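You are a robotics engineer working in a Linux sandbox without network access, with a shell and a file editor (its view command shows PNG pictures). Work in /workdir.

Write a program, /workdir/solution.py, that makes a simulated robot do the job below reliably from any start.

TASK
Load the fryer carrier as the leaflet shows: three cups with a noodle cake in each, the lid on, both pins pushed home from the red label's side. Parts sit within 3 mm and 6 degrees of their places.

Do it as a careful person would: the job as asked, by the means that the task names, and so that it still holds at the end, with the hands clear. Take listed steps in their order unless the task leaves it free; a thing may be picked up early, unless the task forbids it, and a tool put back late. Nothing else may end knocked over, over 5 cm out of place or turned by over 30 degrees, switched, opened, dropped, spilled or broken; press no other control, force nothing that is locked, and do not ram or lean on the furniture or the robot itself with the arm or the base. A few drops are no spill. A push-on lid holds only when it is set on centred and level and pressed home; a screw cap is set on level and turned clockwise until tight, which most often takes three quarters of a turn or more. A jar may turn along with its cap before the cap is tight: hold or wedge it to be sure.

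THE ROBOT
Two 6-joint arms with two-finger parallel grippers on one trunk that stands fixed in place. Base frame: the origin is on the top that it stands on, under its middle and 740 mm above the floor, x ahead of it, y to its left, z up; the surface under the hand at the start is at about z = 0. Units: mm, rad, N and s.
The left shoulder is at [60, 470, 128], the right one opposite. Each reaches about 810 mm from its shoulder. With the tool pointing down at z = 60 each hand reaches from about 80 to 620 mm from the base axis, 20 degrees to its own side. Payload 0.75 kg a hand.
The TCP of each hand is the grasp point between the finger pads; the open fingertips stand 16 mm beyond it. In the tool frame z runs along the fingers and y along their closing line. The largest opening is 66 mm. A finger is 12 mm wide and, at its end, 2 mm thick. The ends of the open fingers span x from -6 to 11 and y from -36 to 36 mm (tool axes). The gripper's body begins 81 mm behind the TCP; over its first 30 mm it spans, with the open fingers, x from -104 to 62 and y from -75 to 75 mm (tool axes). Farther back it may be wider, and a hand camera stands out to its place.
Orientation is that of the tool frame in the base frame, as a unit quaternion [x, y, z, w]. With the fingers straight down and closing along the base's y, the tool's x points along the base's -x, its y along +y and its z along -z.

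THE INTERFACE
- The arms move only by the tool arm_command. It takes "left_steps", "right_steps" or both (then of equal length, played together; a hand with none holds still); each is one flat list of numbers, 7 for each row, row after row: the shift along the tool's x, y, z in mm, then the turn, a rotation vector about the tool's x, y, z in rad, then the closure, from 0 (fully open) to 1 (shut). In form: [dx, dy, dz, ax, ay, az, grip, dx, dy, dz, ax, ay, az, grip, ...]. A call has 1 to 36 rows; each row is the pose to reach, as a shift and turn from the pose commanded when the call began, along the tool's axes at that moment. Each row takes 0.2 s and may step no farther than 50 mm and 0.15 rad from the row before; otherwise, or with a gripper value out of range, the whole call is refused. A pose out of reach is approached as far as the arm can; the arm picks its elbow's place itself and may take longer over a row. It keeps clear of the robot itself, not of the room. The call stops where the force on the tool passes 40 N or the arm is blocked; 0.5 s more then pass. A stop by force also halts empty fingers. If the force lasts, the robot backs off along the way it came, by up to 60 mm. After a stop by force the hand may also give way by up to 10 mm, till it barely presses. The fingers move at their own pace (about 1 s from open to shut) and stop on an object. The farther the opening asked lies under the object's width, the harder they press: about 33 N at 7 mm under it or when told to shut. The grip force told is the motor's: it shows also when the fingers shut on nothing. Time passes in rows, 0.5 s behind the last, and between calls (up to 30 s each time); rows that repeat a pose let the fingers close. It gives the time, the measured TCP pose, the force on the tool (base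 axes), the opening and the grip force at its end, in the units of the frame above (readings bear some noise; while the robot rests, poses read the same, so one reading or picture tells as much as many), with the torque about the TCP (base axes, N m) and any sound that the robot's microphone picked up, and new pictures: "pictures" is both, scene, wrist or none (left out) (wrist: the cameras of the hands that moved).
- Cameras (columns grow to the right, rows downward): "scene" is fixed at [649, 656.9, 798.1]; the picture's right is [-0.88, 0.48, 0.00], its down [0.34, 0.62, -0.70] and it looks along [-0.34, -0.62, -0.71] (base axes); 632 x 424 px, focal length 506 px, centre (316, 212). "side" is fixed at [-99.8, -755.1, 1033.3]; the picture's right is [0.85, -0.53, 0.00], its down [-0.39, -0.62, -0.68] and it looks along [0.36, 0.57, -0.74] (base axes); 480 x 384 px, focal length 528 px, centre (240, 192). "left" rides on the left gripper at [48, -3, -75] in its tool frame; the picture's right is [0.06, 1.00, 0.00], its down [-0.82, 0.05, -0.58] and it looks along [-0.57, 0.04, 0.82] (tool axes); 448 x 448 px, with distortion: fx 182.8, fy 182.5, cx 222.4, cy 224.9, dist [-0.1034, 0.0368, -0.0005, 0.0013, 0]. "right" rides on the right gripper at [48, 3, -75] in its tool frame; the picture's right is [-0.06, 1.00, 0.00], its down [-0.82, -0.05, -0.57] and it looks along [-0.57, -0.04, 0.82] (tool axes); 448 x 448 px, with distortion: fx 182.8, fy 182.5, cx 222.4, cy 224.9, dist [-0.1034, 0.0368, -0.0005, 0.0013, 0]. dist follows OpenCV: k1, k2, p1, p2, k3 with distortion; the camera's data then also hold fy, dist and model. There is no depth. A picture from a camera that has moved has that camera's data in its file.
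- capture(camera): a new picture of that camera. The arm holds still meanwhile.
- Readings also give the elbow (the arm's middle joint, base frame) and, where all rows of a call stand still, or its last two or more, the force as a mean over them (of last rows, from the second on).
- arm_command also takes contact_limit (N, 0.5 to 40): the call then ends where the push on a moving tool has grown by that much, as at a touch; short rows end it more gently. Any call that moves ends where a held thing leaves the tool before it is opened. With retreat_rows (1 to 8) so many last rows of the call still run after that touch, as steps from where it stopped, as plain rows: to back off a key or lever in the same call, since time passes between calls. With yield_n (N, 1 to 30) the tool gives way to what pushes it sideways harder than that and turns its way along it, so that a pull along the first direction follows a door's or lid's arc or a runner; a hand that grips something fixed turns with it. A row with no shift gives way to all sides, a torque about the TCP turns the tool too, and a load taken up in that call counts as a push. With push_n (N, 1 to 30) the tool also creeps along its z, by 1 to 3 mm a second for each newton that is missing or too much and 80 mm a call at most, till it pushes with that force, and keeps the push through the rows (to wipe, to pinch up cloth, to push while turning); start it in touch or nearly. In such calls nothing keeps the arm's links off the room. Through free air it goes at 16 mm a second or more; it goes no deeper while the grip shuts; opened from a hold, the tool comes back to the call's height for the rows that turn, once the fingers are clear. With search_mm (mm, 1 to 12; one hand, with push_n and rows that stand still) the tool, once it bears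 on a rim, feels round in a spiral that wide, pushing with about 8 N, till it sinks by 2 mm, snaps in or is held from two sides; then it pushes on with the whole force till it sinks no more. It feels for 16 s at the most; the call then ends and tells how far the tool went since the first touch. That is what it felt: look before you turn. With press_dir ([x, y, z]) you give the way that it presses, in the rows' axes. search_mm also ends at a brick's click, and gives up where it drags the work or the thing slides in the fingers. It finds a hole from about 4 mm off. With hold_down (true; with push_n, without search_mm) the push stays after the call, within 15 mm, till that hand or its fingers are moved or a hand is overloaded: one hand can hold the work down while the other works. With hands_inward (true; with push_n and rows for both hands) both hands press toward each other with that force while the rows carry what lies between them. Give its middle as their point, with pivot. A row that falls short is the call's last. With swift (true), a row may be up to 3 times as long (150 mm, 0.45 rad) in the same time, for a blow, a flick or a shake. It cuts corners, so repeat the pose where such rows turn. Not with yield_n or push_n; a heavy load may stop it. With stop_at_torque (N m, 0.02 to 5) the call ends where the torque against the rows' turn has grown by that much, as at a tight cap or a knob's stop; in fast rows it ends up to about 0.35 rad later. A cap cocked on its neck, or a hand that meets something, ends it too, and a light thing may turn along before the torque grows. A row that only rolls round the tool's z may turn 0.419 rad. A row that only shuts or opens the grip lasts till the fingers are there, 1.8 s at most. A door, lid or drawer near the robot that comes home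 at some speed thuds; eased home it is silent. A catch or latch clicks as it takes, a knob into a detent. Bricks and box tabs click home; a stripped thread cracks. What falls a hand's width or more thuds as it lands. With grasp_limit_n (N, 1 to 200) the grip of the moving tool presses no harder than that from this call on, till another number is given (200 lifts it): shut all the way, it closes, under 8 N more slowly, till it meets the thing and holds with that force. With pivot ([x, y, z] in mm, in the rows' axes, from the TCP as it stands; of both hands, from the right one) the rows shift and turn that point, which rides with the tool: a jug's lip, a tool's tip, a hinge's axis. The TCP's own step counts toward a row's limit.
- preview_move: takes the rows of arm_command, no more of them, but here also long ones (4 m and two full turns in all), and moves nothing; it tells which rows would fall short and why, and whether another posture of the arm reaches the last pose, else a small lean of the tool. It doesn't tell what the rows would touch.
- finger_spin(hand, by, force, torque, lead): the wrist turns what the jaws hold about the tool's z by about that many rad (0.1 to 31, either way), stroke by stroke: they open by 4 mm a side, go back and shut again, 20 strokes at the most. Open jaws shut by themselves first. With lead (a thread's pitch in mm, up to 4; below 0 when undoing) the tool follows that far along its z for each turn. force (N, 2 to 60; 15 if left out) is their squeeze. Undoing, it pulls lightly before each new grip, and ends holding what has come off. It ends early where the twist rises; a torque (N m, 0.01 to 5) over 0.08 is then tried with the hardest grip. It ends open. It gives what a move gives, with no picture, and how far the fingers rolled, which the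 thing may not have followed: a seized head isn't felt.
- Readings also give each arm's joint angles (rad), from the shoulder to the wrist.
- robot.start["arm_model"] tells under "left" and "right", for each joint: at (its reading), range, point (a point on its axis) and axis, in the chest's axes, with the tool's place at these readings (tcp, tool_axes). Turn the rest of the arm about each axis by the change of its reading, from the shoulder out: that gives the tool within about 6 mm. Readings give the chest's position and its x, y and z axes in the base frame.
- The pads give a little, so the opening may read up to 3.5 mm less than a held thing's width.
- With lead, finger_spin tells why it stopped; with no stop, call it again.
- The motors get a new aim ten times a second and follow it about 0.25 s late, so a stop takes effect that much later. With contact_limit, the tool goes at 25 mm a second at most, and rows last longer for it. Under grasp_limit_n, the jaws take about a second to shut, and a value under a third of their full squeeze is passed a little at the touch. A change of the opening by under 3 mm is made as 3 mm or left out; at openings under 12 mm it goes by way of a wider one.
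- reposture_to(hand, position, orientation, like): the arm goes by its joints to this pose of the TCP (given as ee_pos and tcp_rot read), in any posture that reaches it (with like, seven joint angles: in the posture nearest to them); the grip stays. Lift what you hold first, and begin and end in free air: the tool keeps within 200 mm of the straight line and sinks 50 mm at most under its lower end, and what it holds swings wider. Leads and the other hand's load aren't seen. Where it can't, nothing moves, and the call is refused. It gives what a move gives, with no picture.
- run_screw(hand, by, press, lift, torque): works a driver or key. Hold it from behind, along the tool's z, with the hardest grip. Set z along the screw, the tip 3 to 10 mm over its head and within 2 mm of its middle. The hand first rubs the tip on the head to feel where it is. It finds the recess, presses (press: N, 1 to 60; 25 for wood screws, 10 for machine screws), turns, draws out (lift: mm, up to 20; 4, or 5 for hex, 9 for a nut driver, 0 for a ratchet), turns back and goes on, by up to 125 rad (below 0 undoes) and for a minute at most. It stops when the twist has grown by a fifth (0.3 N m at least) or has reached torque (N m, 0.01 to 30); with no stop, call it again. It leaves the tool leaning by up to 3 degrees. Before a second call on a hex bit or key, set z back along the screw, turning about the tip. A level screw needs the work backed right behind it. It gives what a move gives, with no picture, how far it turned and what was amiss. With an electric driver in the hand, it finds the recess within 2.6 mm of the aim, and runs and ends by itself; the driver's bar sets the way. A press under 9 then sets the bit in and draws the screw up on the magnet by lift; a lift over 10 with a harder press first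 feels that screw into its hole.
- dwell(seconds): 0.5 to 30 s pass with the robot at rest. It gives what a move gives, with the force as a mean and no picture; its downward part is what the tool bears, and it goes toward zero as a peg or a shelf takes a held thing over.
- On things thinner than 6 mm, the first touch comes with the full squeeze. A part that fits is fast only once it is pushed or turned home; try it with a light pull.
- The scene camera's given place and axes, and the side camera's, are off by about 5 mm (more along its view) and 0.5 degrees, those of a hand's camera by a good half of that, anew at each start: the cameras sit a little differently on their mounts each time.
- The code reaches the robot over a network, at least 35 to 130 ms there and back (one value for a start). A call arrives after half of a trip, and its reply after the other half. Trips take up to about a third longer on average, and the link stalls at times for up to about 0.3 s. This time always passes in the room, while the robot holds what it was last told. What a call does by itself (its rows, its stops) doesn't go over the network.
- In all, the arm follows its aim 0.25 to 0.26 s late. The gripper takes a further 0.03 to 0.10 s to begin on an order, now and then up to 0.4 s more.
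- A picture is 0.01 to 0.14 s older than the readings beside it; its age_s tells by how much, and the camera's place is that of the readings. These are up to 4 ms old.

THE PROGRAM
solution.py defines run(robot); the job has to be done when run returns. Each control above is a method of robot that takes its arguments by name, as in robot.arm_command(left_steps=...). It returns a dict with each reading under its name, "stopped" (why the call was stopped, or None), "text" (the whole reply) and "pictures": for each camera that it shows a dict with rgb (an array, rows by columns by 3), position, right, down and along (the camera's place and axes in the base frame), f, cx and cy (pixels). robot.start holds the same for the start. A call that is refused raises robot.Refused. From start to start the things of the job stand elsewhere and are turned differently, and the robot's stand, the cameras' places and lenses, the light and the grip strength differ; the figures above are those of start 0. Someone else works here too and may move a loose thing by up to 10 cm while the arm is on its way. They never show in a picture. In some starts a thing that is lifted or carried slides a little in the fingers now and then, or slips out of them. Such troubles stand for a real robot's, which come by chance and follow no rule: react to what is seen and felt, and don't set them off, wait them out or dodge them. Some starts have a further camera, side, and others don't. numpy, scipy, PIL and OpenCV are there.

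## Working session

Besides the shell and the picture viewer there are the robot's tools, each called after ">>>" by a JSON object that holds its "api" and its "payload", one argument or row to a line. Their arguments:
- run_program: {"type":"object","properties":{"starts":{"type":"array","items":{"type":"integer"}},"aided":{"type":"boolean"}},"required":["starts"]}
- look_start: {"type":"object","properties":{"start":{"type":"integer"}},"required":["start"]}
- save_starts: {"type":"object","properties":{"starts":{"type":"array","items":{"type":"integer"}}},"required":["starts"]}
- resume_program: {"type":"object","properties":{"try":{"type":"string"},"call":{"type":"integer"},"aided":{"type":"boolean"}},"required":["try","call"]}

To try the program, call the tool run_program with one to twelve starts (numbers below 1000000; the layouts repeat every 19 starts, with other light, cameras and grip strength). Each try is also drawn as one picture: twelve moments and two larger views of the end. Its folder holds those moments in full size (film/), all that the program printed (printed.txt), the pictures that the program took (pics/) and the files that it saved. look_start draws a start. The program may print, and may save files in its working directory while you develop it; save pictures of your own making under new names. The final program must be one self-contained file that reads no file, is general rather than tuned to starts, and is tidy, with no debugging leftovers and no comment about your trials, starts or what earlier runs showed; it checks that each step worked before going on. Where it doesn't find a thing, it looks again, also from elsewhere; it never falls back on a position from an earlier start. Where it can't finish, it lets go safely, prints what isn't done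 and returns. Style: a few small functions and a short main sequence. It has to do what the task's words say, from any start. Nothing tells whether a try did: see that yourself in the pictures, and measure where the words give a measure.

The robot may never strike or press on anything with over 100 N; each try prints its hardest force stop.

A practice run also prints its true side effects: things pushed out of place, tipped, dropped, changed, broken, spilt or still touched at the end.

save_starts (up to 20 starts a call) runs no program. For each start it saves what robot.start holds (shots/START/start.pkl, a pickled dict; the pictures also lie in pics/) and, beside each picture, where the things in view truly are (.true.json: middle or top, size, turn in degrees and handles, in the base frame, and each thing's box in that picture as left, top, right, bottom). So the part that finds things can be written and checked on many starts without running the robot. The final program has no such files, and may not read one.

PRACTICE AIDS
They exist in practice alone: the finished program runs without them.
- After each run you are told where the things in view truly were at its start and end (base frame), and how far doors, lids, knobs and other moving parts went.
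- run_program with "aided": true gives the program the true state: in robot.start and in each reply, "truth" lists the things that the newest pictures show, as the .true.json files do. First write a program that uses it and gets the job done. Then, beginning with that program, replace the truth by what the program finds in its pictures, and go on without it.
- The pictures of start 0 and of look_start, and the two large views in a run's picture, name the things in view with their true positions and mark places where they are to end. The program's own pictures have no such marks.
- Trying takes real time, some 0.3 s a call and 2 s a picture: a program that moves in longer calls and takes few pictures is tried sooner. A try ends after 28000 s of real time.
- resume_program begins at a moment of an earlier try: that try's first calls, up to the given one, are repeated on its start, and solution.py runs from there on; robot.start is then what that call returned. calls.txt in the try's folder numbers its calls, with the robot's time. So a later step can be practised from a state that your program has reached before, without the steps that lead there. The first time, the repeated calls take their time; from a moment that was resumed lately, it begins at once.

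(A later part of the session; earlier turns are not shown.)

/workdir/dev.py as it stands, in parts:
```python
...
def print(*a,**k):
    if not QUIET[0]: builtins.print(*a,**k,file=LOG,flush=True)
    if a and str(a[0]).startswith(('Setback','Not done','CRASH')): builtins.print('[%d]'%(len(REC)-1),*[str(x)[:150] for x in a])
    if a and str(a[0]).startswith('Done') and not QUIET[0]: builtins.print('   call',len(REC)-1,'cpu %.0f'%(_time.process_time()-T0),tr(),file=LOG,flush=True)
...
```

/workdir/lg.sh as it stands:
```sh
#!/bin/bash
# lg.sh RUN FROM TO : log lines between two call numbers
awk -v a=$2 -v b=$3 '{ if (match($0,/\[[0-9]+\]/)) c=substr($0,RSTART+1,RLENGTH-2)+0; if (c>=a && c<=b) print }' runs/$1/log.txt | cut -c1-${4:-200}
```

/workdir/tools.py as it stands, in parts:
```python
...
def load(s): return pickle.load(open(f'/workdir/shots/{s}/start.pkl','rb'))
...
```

```bash
cd /workdir && cat fv.py; ./lg.sh 082_start232 345 420 | cut -c1-150 | grep -v "^  settle\|^  lower" | head -60; cat src/p2_view.py src/p5_cell.py
```

```text
# fv.py RUN:k ... full pictures
import sys
from rv import *
ims=[]; C={}
for a in sys.argv[1:]:
    if ':' in a: run,a=a.split(':')
    R=C.setdefault(run,None) or rec(run); C[run]=R
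    for c,p in (R[int(a)][2].get('pictures') or {}).items():
        im=cv2.resize(p['rgb'],(448,448)).copy(); cv2.putText(im,f'{a} {c}',(4,16),0,.5,(255,255,0),1); ims.append(im)
save('/workdir/v/r.png',grid(ims,3))
  fit 184 [362] obse carrier 0.32 len 952 moved [ 6.  -4.3  0.9] [-0.2 -0.1  1.6] at [267.8  47.1   0.9]
  fit 185 [360] obse carrier 0.47 len 917 moved [ 9.2 -5.2  0.5] [-0.1  0.  -0.6] at [271.   46.3   0.5]
  fit 186 [358] obse carrier 0.69 len 676 moved [10.7 -4.8  0.4] [-0.1 -0.  -0.5] at [272.5  46.7   0.4]
  fit 187 [377] obse carrier 0.74 len 645 moved [-0.5  1.1  0.4] [ 0.1 -0.1 -0. ] at [272.   47.9   0.4]
  fit 188 [379] obse carrier 0.76 len 677 moved [-1.  -1.   0.1] [ 0.  0. -0.] at [271.1  46.4   0.1]
CONFIRM [386] carrier True sure [261.8  51.5] [271.6  47. ] -1 err 3.1 -1 tilt 0.0
  fit 189 [389] meas lid 0.71 len 993 moved [ -0.    0.3 -18.2] [0.4 0.2 0.2] at [460.5 299.8  14.3]
  fit 190 [389] meas lid 0.71 len 992 moved [  0.    0.3 -18.2] [0.4 0.2 0.2] at [460.5 299.7  14.2]
  load [389] lid  [ 0.9 -0.  17.6] [-0.2  0.4 -0.2]
PICK [393] lid left cost 2.5 [460.  300.   27.3] pitch 0.25 [ 0.3  0.3  1.9  0.2  0.7 -0.6]
  fit 191 [397] obse lid 0.60 len 1049 moved [ 0.5 -0.8 -0.9] [-0.1 -0.1 -0.2] at [460.5 299.2  -0.9]
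  fit 192 [399] obse lid 0.64 len 1204 moved [ 0.7  0.5 -0.8] [-0.1 -0.1  0.2] at [461.3 299.8  -0.8]
  fingers [405] left 0 15.6 33.0
  fit 193 [406] meas lid 0.74 len 927 moved [ 1.5 -1.5 -0.9] [ 0.1  0.3 -0.2] at [463.5 299.1  -0.9]
  fit 194 [406] meas lid 0.74 len 926 moved [ 1.6 -1.5 -0.9] [ 0.1  0.3 -0.2] at [463.5 299.1  -0.9]
  load [406] lid ref [-1.9  0.1  1.2] [0.2 0.3 0.2]
  fit 195 [410] meas lid 0.73 len 920 moved [0.2 1.4 0.3] [-0.8 -0.4  0.1] at [205.9  50.1 137.8]
  fit 196 [410] meas lid 0.73 len 921 moved [0.2 1.5 0.4] [-0.8 -0.4  0.1] at [205.8  50.3 137.9]
  load [410] lid  [ 0.8  0.  -0.6] [-0.4 -0.7 -0. ]
  fit 197 [410] obse carrier 0.71 len 620 moved [-0.5  1.1  1.7] [-0.2 -0.4 -0.3] at [271.3  48.    1.7]
  fit 198 [413] meas lid 0.73 len 920 moved [0.2 1.3 0.3] [-0.9 -0.3  0.1] at [270.7  47.6  94.8]
  fit 199 [413] meas lid 0.73 len 921 moved [0.2 1.4 0.4] [-1.  -0.3  0.1] at [270.7  47.7  94.9]
  load [413] lid  [ 0.8  0.  -0.6] [-0.3 -0.8 -0. ]
  feel [415] True 1 [-1.3 -0.3  1.5] [-0.3  0.1 -0.3] [1.6, -2.0, 3.2]
  feel [416] True 1 [-0.1 -0.6 -1. ] [ 0.   0.1 -0.1] [1.0, -3.1, 2.9]
  fit 200 [418] meas lid 0.69 len 859 moved [0.2 1.1 0.1] [-1.2 -0.3 -0. ] at [271.8  46.7  54.4]
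  fit 201 [418] meas lid 0.69 len 859 moved [0.2 1.2 0.3] [-1.2 -0.3 -0. ] at [271.8  46.9  54.6]
  load [418] lid  [ 0.8  0.1 -0.3] [-0.3 -1.   0.1]
# ---------------------------------------------------------------- pictures

GOOD = 0.5


def given_pose(picture):
    pose = np.eye(4)
    pose[:3] = np.array([picture[key] for key in ("right", "down", "along", "position")]).T
    return twist(step_of(pose))


def white_balance(picture):
    """Gains that turn the table, the greenest of what a camera sees on its plane, into a set grey."""
    view = View(picture)
    points = carry(inv(view.given), [(x, y, 0) for x in range(100, 550, 10) for y in range(-450, 450, 10)])
    cells = view.cells(points[view.shows(points)])
    greenness = -view.lab()[cells][:, 1]
    return 165 / np.median(picture["rgb"][cells][greenness >= np.percentile(greenness, 60)], axis=0)


def score_of(support, lengths, slopes):
    """The share of an outline that lies on edges; less where hardly any edge stops it from sliding some way."""
    share = support @ lengths / lengths.sum()
    held, whole = (slopes.T * lengths * support) @ slopes, (slopes.T * lengths) @ slopes
    slack = 0.002 * np.trace(whole) * np.eye(3)
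    return min(share, np.linalg.eigvals(inv(whole + slack) @ (held + share * slack)).real.min() + 0.27)


class View:
    """One picture, and fits of outlines to its edges. Poses here are in the camera's frame."""

    def __init__(self, picture, arm=None, gains=1.0, hands=()):
        self.picture, self.arm, self.hands, self.given = picture, arm, hands, given_pose(picture)
        self.size = np.array(picture["rgb"].shape[1::-1])
        self.gains = gains / max(np.max(gains), 1)
        self.joints = arm.joints if arm else None
        self.masked = self.finger_mask() if arm else np.zeros(self.size[::-1], bool)

    def camera(self, state=None):
        return self.arm.tool(self.joints, state) @ self.arm.mount(state) if self.arm else self.given

    def project(self, points):
        lens = self.picture
        depth = np.maximum(points[..., 2], 1)
        x, y = points[..., 0] / depth, points[..., 1] / depth
        k1, k2, p1, p2 = (float(k) for k in lens.get("dist", np.zeros(5))[:4])
        r = np.minimum(x * x + y * y, 6)
        bulge = 1 + k1 * r + k2 * r * r
        u = lens["f"] * (x * bulge + 2 * p1 * x * y + p2 * (r + 2 * x * x)) + lens["cx"]
        v = lens.get("fy", lens["f"]) * (y * bulge + 2 * p2 * x * y + p1 * (r + 2 * y * y)) + lens["cy"]
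        return np.stack([u, v], -1)

    def cells(self, points):
        """Rows and columns of the points' pixels; what is outside lands on the border."""
        pixel = np.clip(self.project(points) + 0.5, 0, self.size - 1).astype(int)
        return pixel[..., 1], pixel[..., 0]

    def shows(self, points):
        pixel = self.project(points)
        inside = (points[..., 2] > 15) & (pixel > 3).all(-1) & (pixel < self.size - 4).all(-1)
        return inside & ~self.masked[self.cells(points)]

    def finger_mask(self):
        mask = np.zeros(self.size[::-1], np.uint8)
        mask[340:] = 1
        ridge, tip, heel, root = FINGER
        blade = [tip, heel, root, (10, 40, -65), 1.4 * ridge - 0.4 * tip, tip]
        knuckle = [root, (26, 7, -42), (26, 30, -42), (28, 33, -52), (25, 50, -65), root]
        for corners, side in itertools.product((blade, knuckle), (-1, 1)):
            points = (path(corners)[:, :3] + (0, self.arm.gap / 2, 0)) * (1, side, 1)
            pixels = self.project(carry(inv(self.arm.mount()), points))
            cv2.fillPoly(mask, [np.clip(pixels, -2000, 2000).astype(np.int32)], 1)
        return cv2.dilate(mask, np.ones((9, 9), np.uint8)) > 0

    def lab(self, gains=1.0):
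        return cv2.cvtColor(np.float32(self.picture["rgb"] / 255 * gains), cv2.COLOR_RGB2Lab)

    def colour(self, name):
        """From 0 to 1: how yellow, as noodles and brass are, or how red each pixel is."""
        light, a, b = cv2.split(cv2.GaussianBlur(self.lab(self.gains), (0, 0), 0.7))
        strength = b - 0.6 * abs(a - 4) if name == "yellow" else 0.5 * (a - abs(b - 0.5 * a)) - 4
        return np.clip((strength / (light + 25) - 0.025) / 0.17, 0, 1)

    @functools.lru_cache(4)
    def gradients(self, layer):
        if layer == "yellow":
            solid = cv2.morphologyEx(self.colour(layer), cv2.MORPH_CLOSE, np.ones((5, 5), np.uint8))
            image = cv2.GaussianBlur(cv2.merge([solid * 30] * 3), (0, 0), 2)
        else:
            image = cv2.GaussianBlur(self.lab() * np.float32([1, 2, 1.2]), (0, 0), 0.6)
        return [cv2.Sobel(image, cv2.CV_32F, k, 1 - k, scale=1 / 8) for k in (1, 0)]

    @functools.lru_cache(2)
    def edges(self, layer):
        """For each pixel and each of 12 directions: how much an edge runs through it."""
        gx, gy = self.gradients(layer)
        xx, xy, yy = (cv2.GaussianBlur(g.sum(2), (0, 0), 0.7) for g in (gx * gx, gx * gy, gy * gy))
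        angle, size = np.arctan2(2 * xy, xx - yy) / 2, np.sqrt(np.hypot(xx - yy, 2 * xy))
        v, u = np.indices(size.shape, np.float32)
        beside = [cv2.remap(size, u + s * np.cos(angle), v + s * np.sin(angle), cv2.INTER_LINEAR) for s in (-1, 1)]
        edge = (size >= np.maximum(*beside)) * (size > 0.7) * ~self.masked * size ** 2 / (size ** 2 + 4)
        away = angle[..., None] - np.arange(12, dtype=np.float32) * np.pi / 12
        return edge[..., None] * np.exp(5 * np.cos(2 * away) - 5)

    @functools.lru_cache(4)
    def edge_map(self, layer, blur):
        """The same for edges that run nearby, beyond mere clutter."""
        near = np.tanh(cv2.GaussianBlur(self.edges(layer), (0, 0), blur) * 3 * blur)
        near -= 0.7 * near.mean(2, keepdims=True) + 0.1
        near[self.masked] = near[[0, -1]] = near[:, [0, -1]] = 0
        return near

    def strokes(self, pose, outline):
        """The strokes in the picture: points, pixels, normals, lengths, and how a step moves them."""
        points = carry(pose, outline[:, :3])
        pixels = self.project(points)
        along = (self.project(points + 0.05 * outline[:, 3:] @ pose[:3, :3].T) - pixels) / 0.05
        lengths = norm(along, axis=1) + 1e-9
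        normals = np.c_[-along[:, 1], along[:, 0]] / lengths[:, None]
        slope = np.stack([((self.project(points + 0.05 * e) - pixels) * normals).sum(1) / 0.05
                          for e in np.eye(3)], 1)
        return points, pixels, normals, np.minimum(lengths, 6), np.c_[slope, np.cross(points, slope)]

    def edges_across(self, layer, pixels, normals, span):
        """Offsets and strengths of the edges that each normal crosses."""
        offsets = np.arange(-span, span + 0.1, 0.5)
        across = 0
        for aside in (-1.2, 0, 1.2):
            at = (pixels + aside * normals[:, ::-1] * (1, -1))[:, None] + offsets[:, None] * normals[:, None]
            gx, gy = (cv2.remap(g, at.astype(np.float32), None, cv2.INTER_CUBIC) for g in self.gradients(layer))
            across = across + (gx * normals[:, None, :1] + gy * normals[:, None, 1:]) / 3
        size = norm(across, axis=2)
        a, b, c = size[:, :-2], size[:, 1:-1], size[:, 2:]
        peak = (b > a) & (b >= c) & (b > 0.6)
        return offsets[1:-1] + peak * (a - c) / np.minimum(a - 2 * b + c, -1e-6) / 4, peak * b ** 2 / (b ** 2 + 4)

    def rough_poses(self, outline, layer, guess, cov):
        """The best few poses of a random search around the guess."""
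        outline = outline[self.shows(carry(guess, outline[:, :3]))]
        if len(outline) < 10:
            return []
        points, _, normals, _, slopes = self.strokes(guess, outline[::1 + len(outline) // 220])
        direction = np.round(np.arctan2(normals[:, 1], normals[:, 0]) / np.pi * 12).astype(int) % 12
        motion, prior = slopes.T @ slopes / len(slopes), inv(cov)

        def merit(steps, blur):
            turned = points @ Rotation.from_rotvec(steps[:, 3:]).as_matrix().transpose(0, 2, 1)
            cells = self.cells((turned + steps[:, None, :3]).astype(np.float32))
            return self.edge_map(layer, blur)[(*cells, direction)].mean(1) - 0.004 * (steps @ prior * steps).sum(1)

        steps, seeds = RANDOM.multivariate_normal(np.zeros(6), cov, 3000), [np.zeros(6)]
        for step in steps[np.argsort(-merit(steps, 4))[:300]]:
            if len(seeds) < 12 and all((step - seed) @ motion @ (step - seed) > 9 for seed in seeds):
                seeds.append(step)
        seeds = np.array(seeds)
        for blur in (4, 4, 2.5, 2.5, 2.5, 1.5, 1.5, 1.5):
            scatter = np.linalg.cholesky(inv(motion * 8 / blur ** 2 + 4 * prior))
            trials = seeds[:, None] + RANDOM.normal(size=(len(seeds), 50, 6)) @ scatter.T
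            trials[:, 0] = seeds
            merits = merit(trials.reshape(-1, 6), blur).reshape(len(seeds), -1)
            seeds = trials[np.arange(len(seeds)), merits.argmax(1)]
        return [twist(seeds[k]) @ guess for k in np.argsort(-merits.max(1))[:3]]

    def polish(self, outline_at, layer, pose, guess, cov):
        fit, prior = Fit(guess), inv(cov)
        ragged = 2.2 * self.picture["f"] / norm(guess[:3, 3]) if layer == "yellow" else 0
        for blur in np.hypot((2, 1.4, 1, 0.8, 0.8), ragged):
            outline = outline_at(pose)
            outline = outline[self.shows(carry(pose, outline[:, :3]))]
            if len(outline) < 10:
                return Fit(guess)
            _, pixels, normals, lengths, slopes = self.strokes(pose, outline)
            offsets, strengths = self.edges_across(layer, pixels, normals, int(3 * blur + 2))
            step, so_far = np.zeros(6), step_of(pose @ inv(guess))
            for _ in range(6):
                pull = strengths * np.exp(-0.5 * ((offsets - (slopes @ step)[:, None]) / blur) ** 2)
                total = pull.sum(1) + 1e-9
                support = total / (total + 0.25)
                weighed = slopes.T * support * lengths / (20 * blur ** 2)
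                fit.information, evidence = weighed @ slopes, weighed @ ((pull * offsets).sum(1) / total)
                step = np.linalg.solve(4 * fit.information + prior, 4 * evidence - prior @ so_far)
            pose = twist(step) @ pose
        so_far = step_of(pose @ inv(guess))
        fit.pose, fit.evidence = pose, evidence - fit.information @ step
        fit.length, fit.score = lengths.sum(), score_of(support, lengths, slopes[:, :3])
        fit.merit = fit.score - 0.004 * so_far @ prior @ so_far
        return fit

    def fit(self, outline_at, layer, guess, cov):
        """Fit an outline, given as a function of the pose, near a guess of known covariance."""
        starts = [guess] + self.rough_poses(outline_at(guess), layer, guess, cov)
        return max((self.polish(outline_at, layer, pose, guess, cov) for pose in starts), key=lambda f: f.merit)


class Fit:
    """A fitted pose, the share of the outline that lies on edges, and what the edges tell of the pose."""

    def __init__(self, pose):
        self.pose, self.score, self.merit, self.length = pose, 0.0, -1.0, 0.0
        self.information, self.evidence = np.zeros((6, 6)), np.zeros(6)

    def __bool__(self):
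        return bool(self.score > GOOD and self.length > 35)

    @property
    def mostly_hidden(self):
        return self.length < 60


# ---------------------------------------------------------------- the robot and its table

CRUISE, DRAWN_IN = 165, (-0.45, 2.0, 1.59)
BESIDE_TABLE = [block(0, y, 1000, 300, 0, 220) for y in (-870, 990)]  # Furniture may stand there.


def fit_noise(kind, pose):
    """What a fit may be off by although the outline lies on the edges. A cake's size tells little of its distance."""
    noise = spread(0.3, 0.1) + moved_spread(pose, spread((0.1, 0.1, 0.4), (0.2, 0.2, 0.05)))
    if kind is CAKE:
        sight = np.r_[carry(pose, (0, 0, CAKE_HEIGHT / 2)), 0, 0, 0]
        noise += 0.04 * np.outer(sight, sight) + moved_spread(pose, spread(1.0, (3, 3, 0)))
    if kind in (DISH, LEAFLET):
        noise += moved_spread(pose, spread(4, 1.5))
    return noise


def room_between(spheres, others):
    """The room between two arms' hulls, less a margin."""
    return (cdist(spheres[:, :3], others[:, :3]) - spheres[:, 3:] - others[:, 3]).min() - 15


class Cell:
    """The robot, its latest reply, and the things around it."""

    def __init__(self, robot):
        self.robot, self.reply, self.belief = robot, robot.start, Belief()
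        self.arms = [Arm(self, side) for side in ("left", "right")]
        self.fixed_cameras = [name for name in ("scene", "side") if name in robot.start["pictures"]]
        self.gains = {name: white_balance(picture) for name, picture in robot.start["pictures"].items()}
        self.fixtures = BESIDE_TABLE + drum(44, 0, 85) + drum(25, 0, 800)
        for arm in self.arms:
            self.fixtures += drum(105, 0, 22, *arm.shoulder[:2]) + drum(70, 0, 90, *arm.shoulder[:2])
        kinds = [CARRIER, LEAFLET, LID, DISH, *[CAKE] * 3, *[CUP] * 3, *[PIN] * 2]
        self.things = [Thing(self.belief, kind) for kind in kinds]
        self.carrier, self.carrier_drawn, self.moved_last = self.things[0], False, self.arms[0]

    def known(self, kind=None):
        return [thing for thing in self.things if thing.found and kind in (None, thing.kind)
                and (thing.holder is not self.carrier or self.carrier.found)]

    def loose(self, kind):
        return [thing for thing in self.known(kind) if not thing.holder]

    def missing(self, kind):
        return [thing for thing in self.things if thing.kind is kind and not thing.found]

    def other(self, arm):
        return self.arms[arm is self.arms[0]]

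    def nearest_arm(self, pose):
        return min(self.arms, key=lambda arm: norm(pose[:3, 3] - arm.shoulder))

    def capture(self, camera):
        arm = camera if isinstance(camera, Arm) else None
        name = arm.side if arm else camera
        hands = [other.pose() for other in self.arms if other is not arm]
        return View(self.robot.capture(camera=name)["pictures"][name], arm, self.gains[name], hands)

    def outline_of(self, thing, view):
        """The thing's outline as a function of its pose in the view, less what other things hide."""
        camera = view.camera()
        others = [(inv(other.pose()) @ camera, other.kind.blocks) for other in self.known()
                  if other is not thing and other.kind is not DISH]
        others += [(inv(hand) @ camera, HAND) for hand in view.hands]

        def outline_at(pose):
            outline = thing.kind.outline(inv(pose)[:3, 3])
            for to_other, blocks in others:
                outline = outline[~hidden(carry(to_other @ pose, outline[:, :3]), to_other[:3, 3], blocks, 1.0)]
            return outline
        return outline_at

    def observe(self, view, thing, shift=4, degrees=2):
        """Fit a loose thing that may have moved by so much, and learn from the fit if it is good."""
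        def seen(state):
            return inv(view.camera(state)) @ thing.pose(state)

        slots, guess = np.r_[view.arm.slot, thing.slot], seen(self.belief.state)
        noise = fit_noise(thing.kind, guess)
        still = self.belief.expected_spread(seen, slots, noise)
        moved = still + moved_spread(inv(view.camera()) @ thing.spot(), spread((shift, shift, 0), (0, 0, degrees)))
        fit = view.fit(self.outline_of(thing, view), thing.kind.layer, guess, moved)
        if fit:
            told = fit.information @ step_of(fit.pose @ inv(guess)) + fit.evidence
            if told @ (inv(inv(moved) + fit.information) - inv(inv(still) + fit.information)) @ told > 10:
                thing.loosen(2 * shift, 2 * degrees)
            self.belief.learn(seen, slots, noise, fit)
        return fit

    def measure(self, view, thing, pose, cov):
        """Fit a thing near a pose in the base frame; returns the fitted pose and the fit."""
        camera = view.camera()
        guess = inv(camera) @ pose
        moved, noise = moved_spread(guess, cov), fit_noise(thing.kind, guess)
        fit = view.fit(self.outline_of(thing, view), thing.kind.layer, guess, moved + noise)
        step = moved @ inv(moved + noise) @ step_of(fit.pose @ inv(guess))
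        return camera @ twist(step) @ guess, fit

    def clearance(self, spheres, ignore=(), axes=3):
        """The least room between some spheres and what stands on the table or sits in the carrier."""
        points, radii = spheres[:, :3], spheres[:, 3]
        rooms = [60, (distance_to(points, self.fixtures, axes) - radii).min()]
        for thing in self.known():
            local = carry(inv(thing.pose()), points)
            near = (norm(local, axis=1) - radii).min() < thing.kind.radius + 60
            if near and thing not in ignore and thing.holder not in (*self.arms, *ignore):
                rooms.append((distance_to(local, thing.kind.blocks, axes) - radii).min())
        return min(rooms)

    def room_for(self, kind, pose, ignore=()):
        """The room around a thing's footprint."""
        points = carry(pose, kind.points)
        return self.clearance(np.c_[points, np.zeros(len(points))], ignore, 2)

    def room_on(self, arm, course):
        """The least room that the arm and its load have along a course of joint readings."""
        other, rooms = self.other(arm), []
        for joints in course:
            spheres = arm.hull(joints, arm.gap)
            if arm.load:
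                load = carry(arm.tool(joints) @ arm.load.seat, arm.load.kind.points)
                spheres = np.vstack([spheres, np.c_[load, np.zeros(len(load))]])
            rooms += [self.clearance(spheres), room_between(spheres, other.hull(other.joints, other.gap))]
        return min(rooms)

    def travel(self, arm, pose):
        """Go over the things to a pose high above the table, drawing in as far as the way needs."""
        arm.rise(CRUISE - 10, 25)
        start, goal = arm.joints, arm.solve(pose)
        if goal is None:
            raise Setback("a place is out of reach")
        sweep = abs(goal - start)
        count = int(max(sweep[:3].max() / 0.06, (sweep[5] + sweep[0]) / 0.11, sweep.max() / 0.11)) + 2
        shares = (1 - np.cos(np.arange(1, count + 1) / count * np.pi)) / 2
        enough = min(20, self.room_on(arm, [start, goal]) - 3)
        options = []
        for draw_in in (min(0.3, 0.3 * sweep[0]), 0.5, 0.8, 1):
            course = [start + share * (goal - start) for share in shares]
            for joints, share in zip(course, shares):
                joints[[1, 2, 4]] += draw_in * np.sin(np.pi * share) * (DRAWN_IN - joints[[1, 2, 4]])
            options.append((self.room_on(arm, course[::2]), course))
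            if options[-1][0] > enough:
                break
        arm.follow(max(options, key=lambda option: option[0])[1])

    def park(self, arm):
        pose = hand_down((arm.shoulder[0] + 250, arm.shoulder[1], 230), 0)
        if norm(gap_between(pose, arm.pose())[:3]) > 40:
            self.travel(arm, pose)

    def go_above(self, arm, pose):
        """Bring the arm over a pose, with the other arm out of the way unless it holds the carrier."""
        if not self.other(arm).bracing:
            self.park(self.other(arm))
        self.travel(arm, raised(pose, max(CRUISE - pose[2, 3], 0)))


def find_fingers(cell, arm, view):
    """Learn where the camera sits on the hand from the fingers' outline."""
    def seen(state):
        return inv(arm.mount(state))

    view.masked[:] = False
    outline, noise = finger_outline(arm.gap), spread(0.3, 0.02)
    cov = cell.belief.expected_spread(seen, arm.slot, noise)
    fit = view.fit(lambda pose: outline, "plain", seen(None), cov)
    if fit.score > 0.65:
        cell.belief.learn(seen, arm.slot, noise, fit)
    return fit.score > 0.65
```

View /workdir/runs/082_start232/ov/172.jpg

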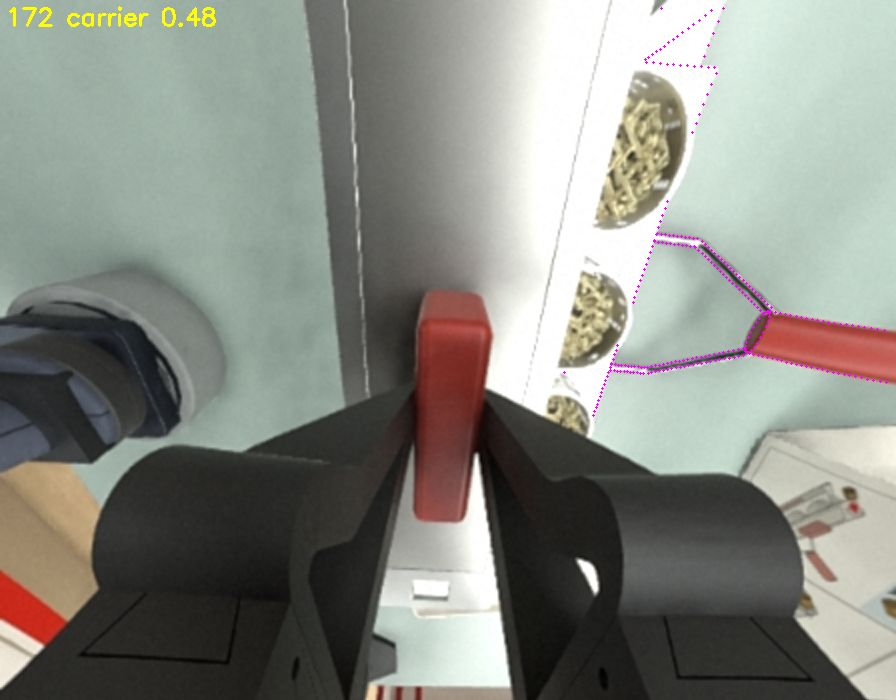

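```bash
cd /workdir && ./lg.sh 064_start230 490 575 150 | grep -v "^  settle\|TIP\|pin_effort" | head -70
```

```text
  fit 224 [493] obse carrier 0.67 len 608 moved [-2.8  0.   1.4] [-0.1  0.2  1.3] at [330.9 126.    1.4]
  fit 225 [495] obse carrier 0.75 len 465 moved [ 0.4 -0.2  0. ] [-0.1 -0.1 -0.2] at [331.3 126.1   0. ]
  lower [498] True 2 [ 0.5 -0.1  0.9] [-0.1 -0.1  0.3] [0.1, -0.7, 4.5]
  fingers [500] left 0 17.3 21.5
  fit 226 [504] obse carrier 0.66 len 334 moved [10.3  0.9  0. ] [-0.   0.  -4.5] at [341.3 127.1   0. ]
  fit 227 [504] meas pin 0.35 len 214 moved [-16.1   0.    0.4] [-6.2 -0.9 -0.7] at [340.4 239.9  67.9]
  fit 228 [507] obse carrier 0.74 len 772 moved [ 1.3 -0.3  0.1] [-0.2 -0.1  0.2] at [342.4 126.8   0.1]
  fit 229 [507] meas pin 0.25 len 181 moved [-8.5  0.3 -0.1] [-2.2 -0.6 -1.4] at [348.2 240.2  67.4]
  fit 230 [509] obse carrier 0.70 len 252 moved [ 0.2 -0.1  0.2] [-0.   0.   0.1] at [341.7 127.    0.2]
  fit 231 [509] meas pin 0.38 len 376 moved [-11.4   4.2  27.4] [-34.3  -2.9  -1.6] at [345.3 244.   94.9]
  fit 232 [512] obse carrier 0.73 len 501 moved [ 0.5 -0.4 -1.4] [ 0.1 -0.2  0.2] at [342.1 126.7  -1.4]
  fit 233 [512] meas pin 0.36 len 185 moved [-23.7  -0.4   1.6] [-8.6 -1.3 -0.1] at [333.  239.3  69.1]
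  fit 234 [514] obse carrier 0.71 len 643 moved [ 0.5 -0.2  0.2] [-0.1 -0.2 -0.1] at [342.3 126.7   0.2]
  fit 235 [514] meas pin 0.47 len 172 moved [-10.3  37.4  27.2] [-41.   -3.3  -0.8] at [346.5 277.1  94.7]
  fit 236 [516] obse carrier 0.73 len 843 moved [-0.1 -0.4 -0.1] [-0.2  0.1 -0.2] at [341.7 126.5  -0.1]
  fit 237 [516] meas pin 0.32 len 114 moved [-19.5  -0.    4.3] [12.2  0.1 -0.6] at [337.4 239.6  71.8]
Setback: the pin is not home
  fit 238 [521] obse pin 0.58 len 80 moved [ 1.5 -7.3 -0. ] [-0.  -0.  -0.5] at [ 745.5 -387.3    9. ]
CONFIRM [521] pin True  [ 744. -380.] [ 745.4 -386.2] 95 err 456.3 1 tilt 0.0
  fit 239 [528] obse pin 0.45 len 114 moved [ 5.3 17.7  0.8] [-0.  -0.1  8.3] at [ 750.7 -368.5    9.8]
  fit 240 [524] obse pin 0.28 len 122 moved [  0.1 -15.7  -0.3] [-0.   0.   0.5] at [ 745.5 -401.9    8.7]
CONFIRM [528] pin False  [ 745.4 -386.2] [ 745.4 -386.2] 95  tilt 0.0
  fit 241 [545] obse pin 0.66 len 168 moved [ 1.6  0.5 -0. ] [ 0. -0. -5.] at [477.6 212.5   9. ]
  fit 242 [539] obse pin 0.68 len 140 moved [-0.7  2.3 -0.2] [0.  0.  0.1] at [476.9 214.7   8.8]
  fit 243 [543] obse pin 0.72 len 111 moved [-1.   0.3 -0.1] [ 0.   0.  -0.5] at [476.5 213.6   8.9]
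  fit 244 [560] obse pin 0.74 len 104 moved [-1.1  0.4 -0. ] [ 0.  -0.   0.7] at [476.2 213.8   9. ]
  fit 245 [558] obse pin 0.73 len 59 moved [ 1.3 -1.4 -0.4] [-0.   0.   0.2] at [478.4 212.1   8.6]
CONFIRM [565] pin True sure [476. 212.] [477.2 213.3] 20 err 38.6 179 tilt 0.0
PICK [565] pin left cost 9.7 [479.1 214.   20.6] pitch 0.05 [ 0.6  0.6  1.4 -0.   1.1  0.9]
  fit 246 [568] obse pin 0.59 len 169 moved [-0.2 -0.   0.1] [-0.  -0.   0.3] at [477.  213.3   9.1]
  fit 247 [570] obse pin 0.18 len 253 moved [-2.2 -2.1 -0.2] [ 0.   0.  -1.1] at [474.9 211.3   8.8]
  fit 248 [570] obse pin 0.68 len 294 moved [  2.7 -51.2   1. ] [ -0.2  -0.1 -12. ] at [479.8 162.2  10. ]
Setback: the pin needs another grasp
PICK [575] pin left cost 12.0 [481.9 162.5  20.6] pitch 0.05 [ 0.6  0.7  1.3 -0.   1.1  0.7]
```

```bash
cd /workdir && cat src/p0_geometry.py | head -40; cat src/p6_search.py
```

```text
"""Load the fryer carrier: three cups, a cake in each, the lid, both pins.

Every part is a wire model that is fitted to the edges in the pictures. The fits feed one
Kalman filter, which holds the parts' places and the errors of the arms and their cameras.
Units are mm and rad; poses are 4 x 4 matrices.
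"""
import collections
import contextlib
import copy
import functools
import itertools

import cv2
import numpy as np
from numpy.linalg import inv, norm
from scipy.ndimage import maximum_filter
from scipy.spatial.distance import cdist
from scipy.spatial.transform import Rotation

RANDOM = np.random.default_rng(0)


class Setback(Exception):
    """A step did not work out."""


def cheapest(options):
    """The option with the lowest cost, which is its first item."""
    return min(options, key=lambda option: option[0], default=(np.inf, None))


# ---------------------------------------------------------------- poses

def frame(shift=(0, 0, 0), turn=(0, 0, 0)):
    pose = np.eye(4)
    pose[:3, :3] = cv2.Rodrigues(np.array(turn, float))[0]
    pose[:3, 3] = shift
    return pose


# ---------------------------------------------------------------- finding things

# Bearing from the left shoulder, radius and pitch; the right arm mirrors them.
LOOKOUTS = [(bearing, 220, 0.05) for bearing in (-0.05, -0.7, -1.35, -2.0)] \
    + [(bearing, 400, 0.25) for bearing in (-1.25, -0.85, -0.45, -0.05)]
# Back from a thing, aside of it, height, heading and pitch.
VANTAGES = ((30, 0, 200, 0, 0), (10, 30, 150, 1.2, 0), (10, -30, 150, -1.2, 0), (110, 0, 145, 0, 0.3),
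            (50, 0, 145, 0.4, -0.1))
ALL_ROUND = [(75 * np.cos(heading), -75 * np.sin(heading), 145, heading, 0) for heading in np.linspace(-2.1, 2.1, 5)]
PARTS = (CARRIER, LID, CAKE, CUP, PIN)


def look_around(cell):
    """Pictures of the whole table, from places that differ a little each time."""
    views = []
    for arm in cell.arms:
        for bearing, radius, pitch in LOOKOUTS + RANDOM.uniform(-1, 1, (len(LOOKOUTS), 3)) * (0.06, 10, 0.03):
            facing = flat(*arm.shoulder[:2], 0, bearing * np.sign(arm.shoulder[1]))
            cell.go_above(arm, facing @ hand_down((radius, 0, 310), RANDOM.uniform(-0.2, 0.2), pitch))
            views.append(cell.capture(arm))
        cell.park(arm)
    return views + [cell.capture(name) for name in cell.fixed_cameras]


def edge_support(view, kind, tilt, marks, yaws, step):
    """How well the kind's outline lies on edges, for each yaw and each place of its mark on a grid."""
    back, outline = inv(view.camera()), kind.outline(2000 * kind.resting(tilt)[2, :3])
    outline = outline[np.linspace(0, len(outline) - 1, 48).astype(int)]
    marks = np.float32(carry(back, marks))
    chosen = view.shows(marks)
    if kind.colour:
        coloured = ~chosen | (view.colour(kind.colour)[view.cells(marks)] > 0.6)
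        patches = cv2.connectedComponents(np.uint8(np.pad(coloured, 1, constant_values=True)))[1]
        chosen &= coloured & (np.bincount(patches.ravel())[patches[1:-1, 1:-1]] * step ** 2 < 8000)
    support = np.zeros((len(yaws), *chosen.shape), np.float32)
    edges = view.edge_map(kind.layer, 2.5 if step < 6 else 4)
    batches = np.array_split(np.argwhere(chosen), 1 + chosen.sum() // 3000)
    for (k, yaw), batch in itertools.product(enumerate(yaws), batches):
        turn = (back @ flat(0, 0, 0, yaw) @ kind.resting(tilt))[:3, :3].T
        points = marks[*batch.T, None] + np.float32((outline[:, :3] - kind.mark) @ turn)
        along = view.project(points + np.float32(outline[:, 3:] @ turn)) - view.project(points)
        direction = np.round(np.arctan2(along[..., 0], -along[..., 1]) / np.pi * 12).astype(int) % 12
        support[k, *batch.T] = edges[*view.cells(points), direction].mean(1)
    return np.maximum(support, 0) ** 2


def likely_spots(views, kind, tilt):
    """Rough spots on the table, first those that the views together speak for most."""
    step, mark = np.clip(kind.radius / 14, 4, 16), carry(kind.resting(tilt), kind.mark)
    marks = np.mgrid[-200:760:step, -620:620:step, :1][..., 0].T + (0, 0, mark[2])
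    yaws = np.arange(12) * np.pi / 12 if tilt else kind.yaws(0, 1.2 * step / kind.radius)
    supports = (edge_support(view, kind, tilt, marks, yaws, step) for view in views)
    total = sum(maximum_filter(support, (1, 3, 3)) + 0.3 * support for support in supports)
    while total.max() > 0.01:
        k, *cell = np.unravel_index(total.argmax(), total.shape)
        yield flat(*marks[*cell, :2], 0, yaws[k]) @ flat(*-mark[:2])
        total[:, norm(marks - marks[*cell], axis=2) < 10 + kind.radius / 3] = 0


def shown_length(view, thing):
    """How many pixels of a thing's outline a view shows; much less where it cuts the outline off."""
    local = inv(view.camera()) @ thing.pose()
    points, _, _, lengths, _ = view.strokes(local, thing.kind.outline(inv(local)[:3, 3]))
    shown = view.shows(points)
    return lengths @ shown * shown.mean() ** 2


def clearest(cell, views, thing):
    lengths = {view: shown_length(view, thing) for view in views if view.arm}
    least = max(40, 0.3 * max(lengths.values(), default=0))
    clear = sorted((view for view in lengths if lengths[view] > least), key=lengths.get, reverse=True)
    return [view for arm in cell.arms for view in [view for view in clear if view.arm is arm][:3 + 2 * thing.dropped]]


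def is_bare(cell, thing, spot):
    """Whether the thing could be at the spot without being inside another."""
    together = [other for other in cell.things if {other.kind, thing.kind} == {CAKE, DISH}]
    return cell.room_for(thing.kind, spot, [thing, *together]) > -10


def confirm(cell, views, thing, spot):
    """Take the thing to be near the spot if the hands' clearest views agree; True if they leave no doubt.

    One that fell may have tipped over.
    """
    before, options = copy.deepcopy(vars(cell.belief)), []
    in_dish = any((abs((inv(dish.pose()) @ spot)[:2, 3]) < (122, 92)).all() for dish in cell.known(DISH))
    spot = flat(*spot[:2, 3], DISH_FLOOR * in_dish, yaw_of(spot))
    thing.put(spot, 0, 0)
    views = clearest(cell, views, thing)
    for tilt, yaw in [(0, 0)] + [(LYING, k * np.pi / 6) for k in range(6)] * thing.dropped:
        thing.put(spot @ flat(0, 0, 0, yaw), 8 + thing.kind.radius / 20, 12 if tilt else 5, tilt)
        fits = [cell.observe(view, thing, 2, 1) for view in views]
        if sum(map(bool, fits)) > 0.4 * len(fits) and is_bare(cell, thing, thing.spot()):
            on_edges, length = sum(fit.score * fit.length for fit in fits), sum(fit.length for fit in fits)
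            options.append((0.55 * length - on_edges, tilt, on_edges > GOOD * length + 40, dict(vars(cell.belief))))
        vars(cell.belief).update(copy.deepcopy(before))
    if not options:
        thing.lose()
        return False
    _, thing.tilt, sure, learnt = cheapest(options)
    vars(cell.belief).update(learnt)
    return sure


def looks_open(view, cup, end):
    """1 where an end of the cup shows the shiny inside, -1 where it shows the even mesh, 0 where it isn't seen."""
    face = inv(view.camera()) @ cup.pose() @ frame((0, 0, CUP_HEIGHT / 2), (0, end, 0)) @ flat(0, 0, CUP_HEIGHT / 2)
    eye, grid = inv(face)[:3, 3], np.mgrid[-24:25, -24:25, :1][..., 0].T
    points, inside = carry(face, grid), norm(grid, axis=2) < 21
    if not (0.25 < eye[2] / norm(eye) < 0.98 and view.shows(points[inside]).all()):
        return 0
    light = cv2.GaussianBlur(view.lab()[..., 0][view.cells(points)], (0, 0), 2.5)[inside]
    return np.clip(2 * np.log(light.std() / light.mean() / 0.07 + 1e-9), -1, 1)


def examine(cell, thing):
    """Make sure of a thing from close by, and of which end of a fallen cup is the open one."""
    arm = cell.nearest_arm(thing.pose())
    views = [cell.capture(arm) for _ in visit(cell, arm, thing, ALL_ROUND if thing.dropped else VANTAGES)]
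    if not confirm(cell, views, thing, thing.spot()):
        thing.lose()
    elif thing.dropped and thing.kind is CUP:
        if sum(looks_open(view, thing, 0) - looks_open(view, thing, np.pi) for view in views) < 0:
            thing.put(thing.spot() @ flat(0, 0, 0, np.pi), 2, 3, np.pi - thing.tilt)


def identify(cell, views, kinds):
    """Find the missing things of these kinds in the views. The fewer these are, the fewer guesses are followed up."""
    for kind, tilt in itertools.product(kinds, (0, LYING)):
        spots, spare_tries = likely_spots(views, kind, tilt), min(len(views) // 2, 4)
        for thing in [thing for thing in cell.missing(kind) if thing.dropped or not tilt]:
            while spare_tries and not thing.found and (spot := next(spots, None)) is not None:
                if is_bare(cell, thing, spot):
                    if not confirm(cell, views, thing, spot) and thing.found:
                        examine(cell, thing)
                    spare_tries -= not thing.found


def search(cell, views, kinds):
    """Look, and look again from elsewhere, for the missing things of these kinds; returns the last views."""
    identify(cell, views, kinds)
    for again in (False, True):
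        missing = [thing for kind in kinds for thing in cell.missing(kind)]
        for thing in missing:
            thing.lose(dropped=again)
        if missing:
            identify(cell, views := look_around(cell), kinds)
    if not cell.carrier.found:
        raise Setback("the carrier is not found")
    return views


def visit(cell, arm, thing, vantages=VANTAGES):
    """Take the hand to places that show a thing from several sides, and yield at each."""
    for back, aside, height, heading, pitch in vantages:
        centre = thing.pose()[:3, 3]
        radius = max(min(norm((centre - arm.shoulder)[:2]), 570) - back, 170)
        facing = flat(*arm.shoulder[:2], 0, arm.bearing(centre))
        for dodge in ((0, 0), (0, 50), (0, -50), (-40, 80), (-40, -80), (0, 120), (0, -120)):
            pose = facing @ flat(*dodge) @ hand_down((radius, aside, height), heading, pitch)
            joints = arm.solve(pose)
            if joints is not None and cell.clearance(arm.hull(joints, OPEN)) > 25:
                cell.park(cell.other(arm))
                cell.travel(arm, pose)
                yield
                break


def calibrate(cell, arm):
    """Learn the arm's errors by looking at the carrier from several sides."""
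    seen = [bool(cell.observe(cell.capture(arm), cell.carrier, 1, 0.5)) for _ in visit(cell, arm, cell.carrier)]
    if sum(seen) < 3 or not any(seen[-2:]):
        cell.carrier.lose()
        raise Setback("the carrier is not seen well")
```

```bash
cd /workdir && grep -n "Done\|Setback\|PICK" runs/064_start230/log.txt | cut -c1-130 | tail -16; ./lg.sh 064_start230 462 493 150 | grep -v "^  settle\|pin_effort\|meas pin" | tail -42; cat tr.py; python3 tr.py 064_start230 470 570 pin | tail -30
```

```text
287:PICK [302] cake left cost 1.6 [191.   -1.7  37.1] pitch 0.05 [1.3 0.5 1.4 0.  1.1 0.2]
324:Done: cake 2
326:PICK [347] cake right cost 4.1 [ 373.3 -241.9   36.6] pitch 0.62 [ 0.4  0.5  1.6  0.5  1.4 -2.4]
337:Setback: the right arm stopped in row 1 (right hand): the held thing left the tool; the commanded pose is now the measured one
359:Done: cake 3
361:PICK [386] lid left cost 1.3 [506.  251.9  27.1] pitch 0.05 [ 0.4  0.6  1.4  0.1  1.1 -0.8]
387:Done: lid
405:PICK [431] pin left cost 11.0 [219.8 -54.4  20.6] pitch 0.05 [ 1.3  0.8  1.  -0.   1.3  1.9]
488:Setback: the pin is not home
501:PICK [565] pin left cost 9.7 [479.1 214.   20.6] pitch 0.05 [ 0.6  0.6  1.4 -0.   1.1  0.9]
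505:Setback: the pin needs another grasp
507:PICK [575] pin left cost 12.0 [481.9 162.5  20.6] pitch 0.05 [ 0.6  0.7  1.3 -0.   1.1  0.7]
570:Done: pin 1
573:PICK [647] pin left cost 20.7 [468.1 -16.5  20.6] pitch 0.45 [ 0.8  0.9  0.9  0.3  1.  -0.9]
588:PICK [668] pin right cost 15.7 [103.8  -0.   20.1] pitch 0.62 [ 1.2  0.7  1.4  0.6  1.3 -2.1]
664:Done: pin 2
  TIP [462] touch_ [-0.   0.1  0.7] [-0.1 -0.3] [-12.6   8.   -3. ]
  TIP [463] feed_p [3.6 0.5 0.4] [0.4 0.1] [-15.    6.9  -1.6]
  TIP [464] feed_p [ 5.9 -0.2  1.5] [ 0.3 -0.2] [-13.1   7.6  -1.6]
  load [465] pin  [ 0.1 -0.   0.2] [ 0.2 -0.1 -0.3]
  fit 208 [465] obse carrier 0.69 len 623 moved [ 0.1  0.3 -0.2] [-0.   0.1 -0.1] at [335.  126.3  -0.2]
  TIP [466] feed_p [8.4 0.3 1.5] [-0.3 -0.5] [-14.6   7.1  -0.1]
  TIP [467] feed_p [10.5  0.4  0.9] [ 0.  -0.3] [-15.1   8.2   0.1]
  load [468] pin  [-0.1 -0.  -0.1] [ 0.2 -0.1 -0.3]
  fit 211 [468] obse carrier 0.68 len 634 moved [0.4 0.  0.1] [-0.   0.1 -0.1] at [335.4 126.1   0.1]
  TIP [469] feed_p [12.2  0.   1.6] [ 0.1 -0.3] [-16.6   6.8   1.7]
  TIP [470] feed_p [13.5 -0.2  2.1] [ 0.3 -0.5] [-18.2   7.2   3.7]
  load [471] pin  [-0.3 -0.  -0.7] [-0.2 -0.4 -0.7]
  fit 214 [471] obse carrier 0.68 len 649 moved [ 0.1 -0.1 -0.1] [-0.1  0.2 -0.1] at [335.2 125.9  -0.1]
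  TIP [472] feed_p [13.7  0.3  2.8] [ 0.8 -0.3] [-13.6   0.9  11.8]
  TIP [473] feed_p [14.   0.1  2.8] [ 0.9 -0.4] [-24.6   7.5  16.7]
  load [474] pin  [-0.1 -0.  -0. ] [ 0.1  0.1 -0.2]
  fit 217 [474] obse carrier 0.69 len 623 moved [-0.2 -0.1  0.1] [-0.2  0.1  0.1] at [335.1 125.9   0.1]
  TIP [475] feed_p [17.9 -0.7  2.3] [-0.1 -0.2] [-12.1  -0.2  11.2]
  TIP [476] feed_p [19.5 -0.8  3.2] [ 0.1 -0.6] [-22.    4.7   8.8]
  load [477] pin  [-0.2  0.  -0.2] [ 0.1 -0.1 -0.4]
  fit 220 [477] obse carrier 0.71 len 511 moved [-1.9 -0.  -0.2] [-0.1  0.2  0.8] at [333.4 126.   -0.2]
  TIP [478] feed_p [18.4 -0.1  4.6] [ 0.2 -0.6] [-17.3   3.4  10. ]
  TIP [479] feed_p [18.9  0.3  4.5] [ 0.5 -0.5] [-23.1   3.2  16.6]
  load [480] pin  [-0.2 -0.  -0.2] [ 0.2 -0.  -0.4]
  fit 223 [480] obse carrier 0.70 len 621 moved [ 0.1 -0.   0.3] [-0.1  0.1  0.2] at [333.7 126.    0.3]
  feed [480] 0 18.8
  fit 224 [493] obse carrier 0.67 len 608 moved [-2.8  0.   1.4] [-0.1  0.2  1.3] at [330.9 126.    1.4]
import sys,pickle,numpy as np
R=pickle.load(open(f'/workdir/runs/{sys.argv[1]}/rec.pkl','rb')); a,b=int(sys.argv[2]),int(sys.argv[3]); w=sys.argv[4]; last=None
for k in range(a,b+1):
    n,x,r=R[k]
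    if n=='arm_command':
        s='left' if 'left_steps' in x else 'right'
        if len(sys.argv)>5: print(k,s[0],len(x[s+'_steps'])//7,r['time_s'],r[s+'_ee_pos'],r[s+'_finger_gap'],r[s+'_force'],(r['stopped'] or '')[:60],[l for l in r['text'].split('\n') if 'sound' in l or 'thud' in l])
    elif r.get('truth'):
        o=' '.join('(%d,%d,%d|%d,%d)'%(*t['centre'],t['yaw'],t['tilt']) for t in r['truth'] if w in t['name'])
        if o!=last and o: print(k,'   ',o); last=o
471     (472,-3,9|4,0) (353,238,74|94,30)
474     (472,-3,9|4,0) (352,238,74|94,30)
477     (472,-3,9|4,0) (348,238,75|94,30)
480     (472,-3,9|4,0) (344,238,76|95,30)
493     (472,-3,9|4,0) (499,216,9|111,90)
570     (472,-3,9|4,0) (502,162,9|-83,45)
```

```bash
cd /workdir && ./lg.sh 064_start230 431 462 150 | grep -v "^  settle\|pin_effort" | tail -42; python3 tr.py 064_start230 431 470 pin | tail; python3 tr.py 064_start230 479 493 pin x | cut -c1-170; python3 - <<'EOF'
import pickle
R=pickle.load(open('/workdir/runs/064_start230/rec.pkl','rb'))
print([(k,R[k][1]['camera']) for k in range(440,496) if R[k][0]=='capture'])
EOF
```

```text
  fit 194 [431] obse carrier 0.72 len 905 moved [ 7.1  5.3 -0.6] [ 0.  -0.3 -0.4] at [336.4 125.9  -0.6]
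PICK [431] pin left cost 11.0 [219.8 -54.4  20.6] pitch 0.05 [ 1.3  0.8  1.  -0.   1.3  1.9]
  fit 195 [434] obse pin 0.67 len 163 moved [-0.1 -0.  -0.1] [ 0.  -0.  -0.8] at [218.  -55.5   8.9]
  fit 196 [436] obse pin 0.76 len 252 moved [-0.6  0.1  0.6] [-0.  -0.   0.2] at [217.5 -55.4   9.6]
  lower [439] True 2 [ 1.2  0.3 -0.1] [-0.  -0.3  0.1] [1.0, -1.0, 5.0]
  fingers [440] left 0 17.6 21.9
  fit 197 [441] meas pin 0.56 len 219 moved [0.  0.1 0.4] [-0.1  0.1 -1. ] at [217.5 -54.6   9.4]
  fit 198 [441] meas pin 0.72 len 149 moved [-2.3 -1.6  7. ] [-14.8  20.7   0.2] at [215.3 -56.3  16. ]
  load [441] pin ref [ 2.8 -0.1 -7.2] [ 0.3 25.4 -0.1]
  fit 199 [446] obse carrier 0.72 len 499 moved [ 1.4  0.8 -0.2] [-0.2  0.1  0.4] at [337.7 126.5  -0.2]
  fingers [447] right 0 0.0 15.2
  lower [451] True 2 [-0.8  0.6  0.8] [ 0.5  0.1 -0.2] [3.4, 5.0, 6.0]
  fit 200 [455] meas pin 0.69 len 149 moved [-0.2  0.  -0.3] [0.5 0.1 0.2] at [395.2 241.1 162.5]
  fit 201 [455] meas pin 0.70 len 171 moved [-2.9 -0.4 -2.4] [ 0.1  7.2 -0.3] at [392.5 240.7 160.3]
  load [455] pin  [ 0.  -0.   0.3] [ 0.3 -0.1 -0.4]
  fit 202 [455] obse carrier 0.71 len 585 moved [-2.3 -0.4 -1.2] [-0.2  0.1  0.6] at [334.2 125.7  -1.2]
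  TIP [457] insert [-7.7  0.3 -0.8] [-0.  -0.1] [-1.7 -0.5  4.5]
  fit 203 [458] meas pin 0.68 len 150 moved [-0.1  0.1 -0.2] [0.3 0.2 0.1] at [386.8 242.3  66.8]
  fit 204 [458] meas pin 0.67 len 171 moved [-2.2 -0.2 -1.9] [ 0.   6.6 -0.3] at [384.7 241.9  65.1]
  load [458] pin  [ 0.  -0.1  0.2] [ 0.2 -0.2 -0.2]
  fit 205 [458] obse carrier 0.68 len 588 moved [0.3 0.2 0. ] [-0.   0.1 -0.1] at [334.8 126.    0. ]
  across [459] z,slope 66.8 0.0 -> 66.8 0.0 [(70.0, 25)]
  TIP [460] settle [-2.5  0.1 -4. ] [0.1 0.8] [-13.7   7.8  -2. ]
  TIP [461] settle [-2.2  0.3 -0. ] [ 0.1 -0.1] [-13.6   8.   -2.4]
  TIP [462] touch_ [-0.   0.1  0.7] [-0.1 -0.3] [-12.6   8.   -3. ]
431     (472,-3,9|4,0) (236,-47,9|-55,0)
441     (472,-3,9|4,0) (236,-46,9|-56,0)
446     (472,-3,9|4,0) (328,469,219|-90,4)
455     (472,-3,9|4,0) (382,238,166|93,25)
458     (472,-3,9|4,0) (373,239,70|93,25)
465     (472,-3,9|4,0) (360,239,72|94,25)
468     (472,-3,9|4,0) (356,238,72|94,29)
479 l 3 967.9 [358.1, 235.3, 73.1] 17.6 [23.3, -1.0, 16.6]  []
480     (472,-3,9|4,0) (344,238,76|95,30)
481 l 4 969.9 [352.9, 229.9, 73.5] 29.9 [18.0, -4.3, 13.8]  []
482 l 6 971.6 [347.0, 227.3, 124.6] 30.6 [-0.1, -0.1, -7.3]  []
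483 l 3 972.8 [353.3, 229.4, 139.2] 30.6 [0.5, -1.0, -4.9]  []
484 l 2 973.8 [352.7, 230.0, 154.2] 30.6 [1.6, -0.6, -7.1]  []
485 l 31 980.6 [330.8, 431.5, 224.8] 30.6 [10.7, -0.2, 4.8]  []
486 l 9 982.9 [316.4, 468.2, 228.4] 30.6 [9.7, 0.1, 4.0]  []
487 r 5 984.5 [333.3, 93.0, 105.3] 0.0 [-3.9, -5.1, -5.4]  []
488 r 5 986.1 [338.0, 101.7, 143.6] 0.0 [-0.1, 0.7, -6.3]  []
489 r 4 988.2 [338.0, 101.8, 143.6] 65.9 [1.6, 1.0, -6.2]  []
490 r 26 994.1 [313.6, -474.2, 225.2] 65.9 [10.1, 0.6, 3.2]  []
491 l 19 998.5 [350.4, 225.9, 162.0] 30.6 [-8.2, 7.3, -3.7]  []
492 l 4 1000.4 [350.5, 225.9, 162.0] 65.9 [-4.5, 3.8, 0.4]  []
493     (472,-3,9|4,0) (499,216,9|111,90)
[(441, 'left'), (446, 'right'), (455, 'left'), (458, 'left'), (459, 'right'), (465, 'left'), (468, 'left'), (471, 'left'), (474, 'left'), (477, 'left'), (480, 'left'), (493, 'left'), (495, 'left')]
```

```bash
cd /workdir && python3 - <<'EOF'
import cv2,numpy as np,pickle
d='runs/064_start230/'
ims=[cv2.imread(d+'ov/%d.jpg'%k)[150:600,220:670] for k in (196,197,198,203)]
R=pickle.load(open(d+'rec.pkl','rb'))
for k,c in ((459,'right'),(480,'left')):
    im=R[k][2]['pictures'][c]['rgb'][:,:,::-1]
    ims.append(cv2.resize(im,(450,450)) if c=='right' else cv2.resize(im,None,fx=2,fy=2)[150:600,220:670])
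cv2.imwrite('v/r.png',np.vstack([np.hstack(ims[:3]),np.hstack(ims[3:])]))
EOF
```

```text
(no output)
```

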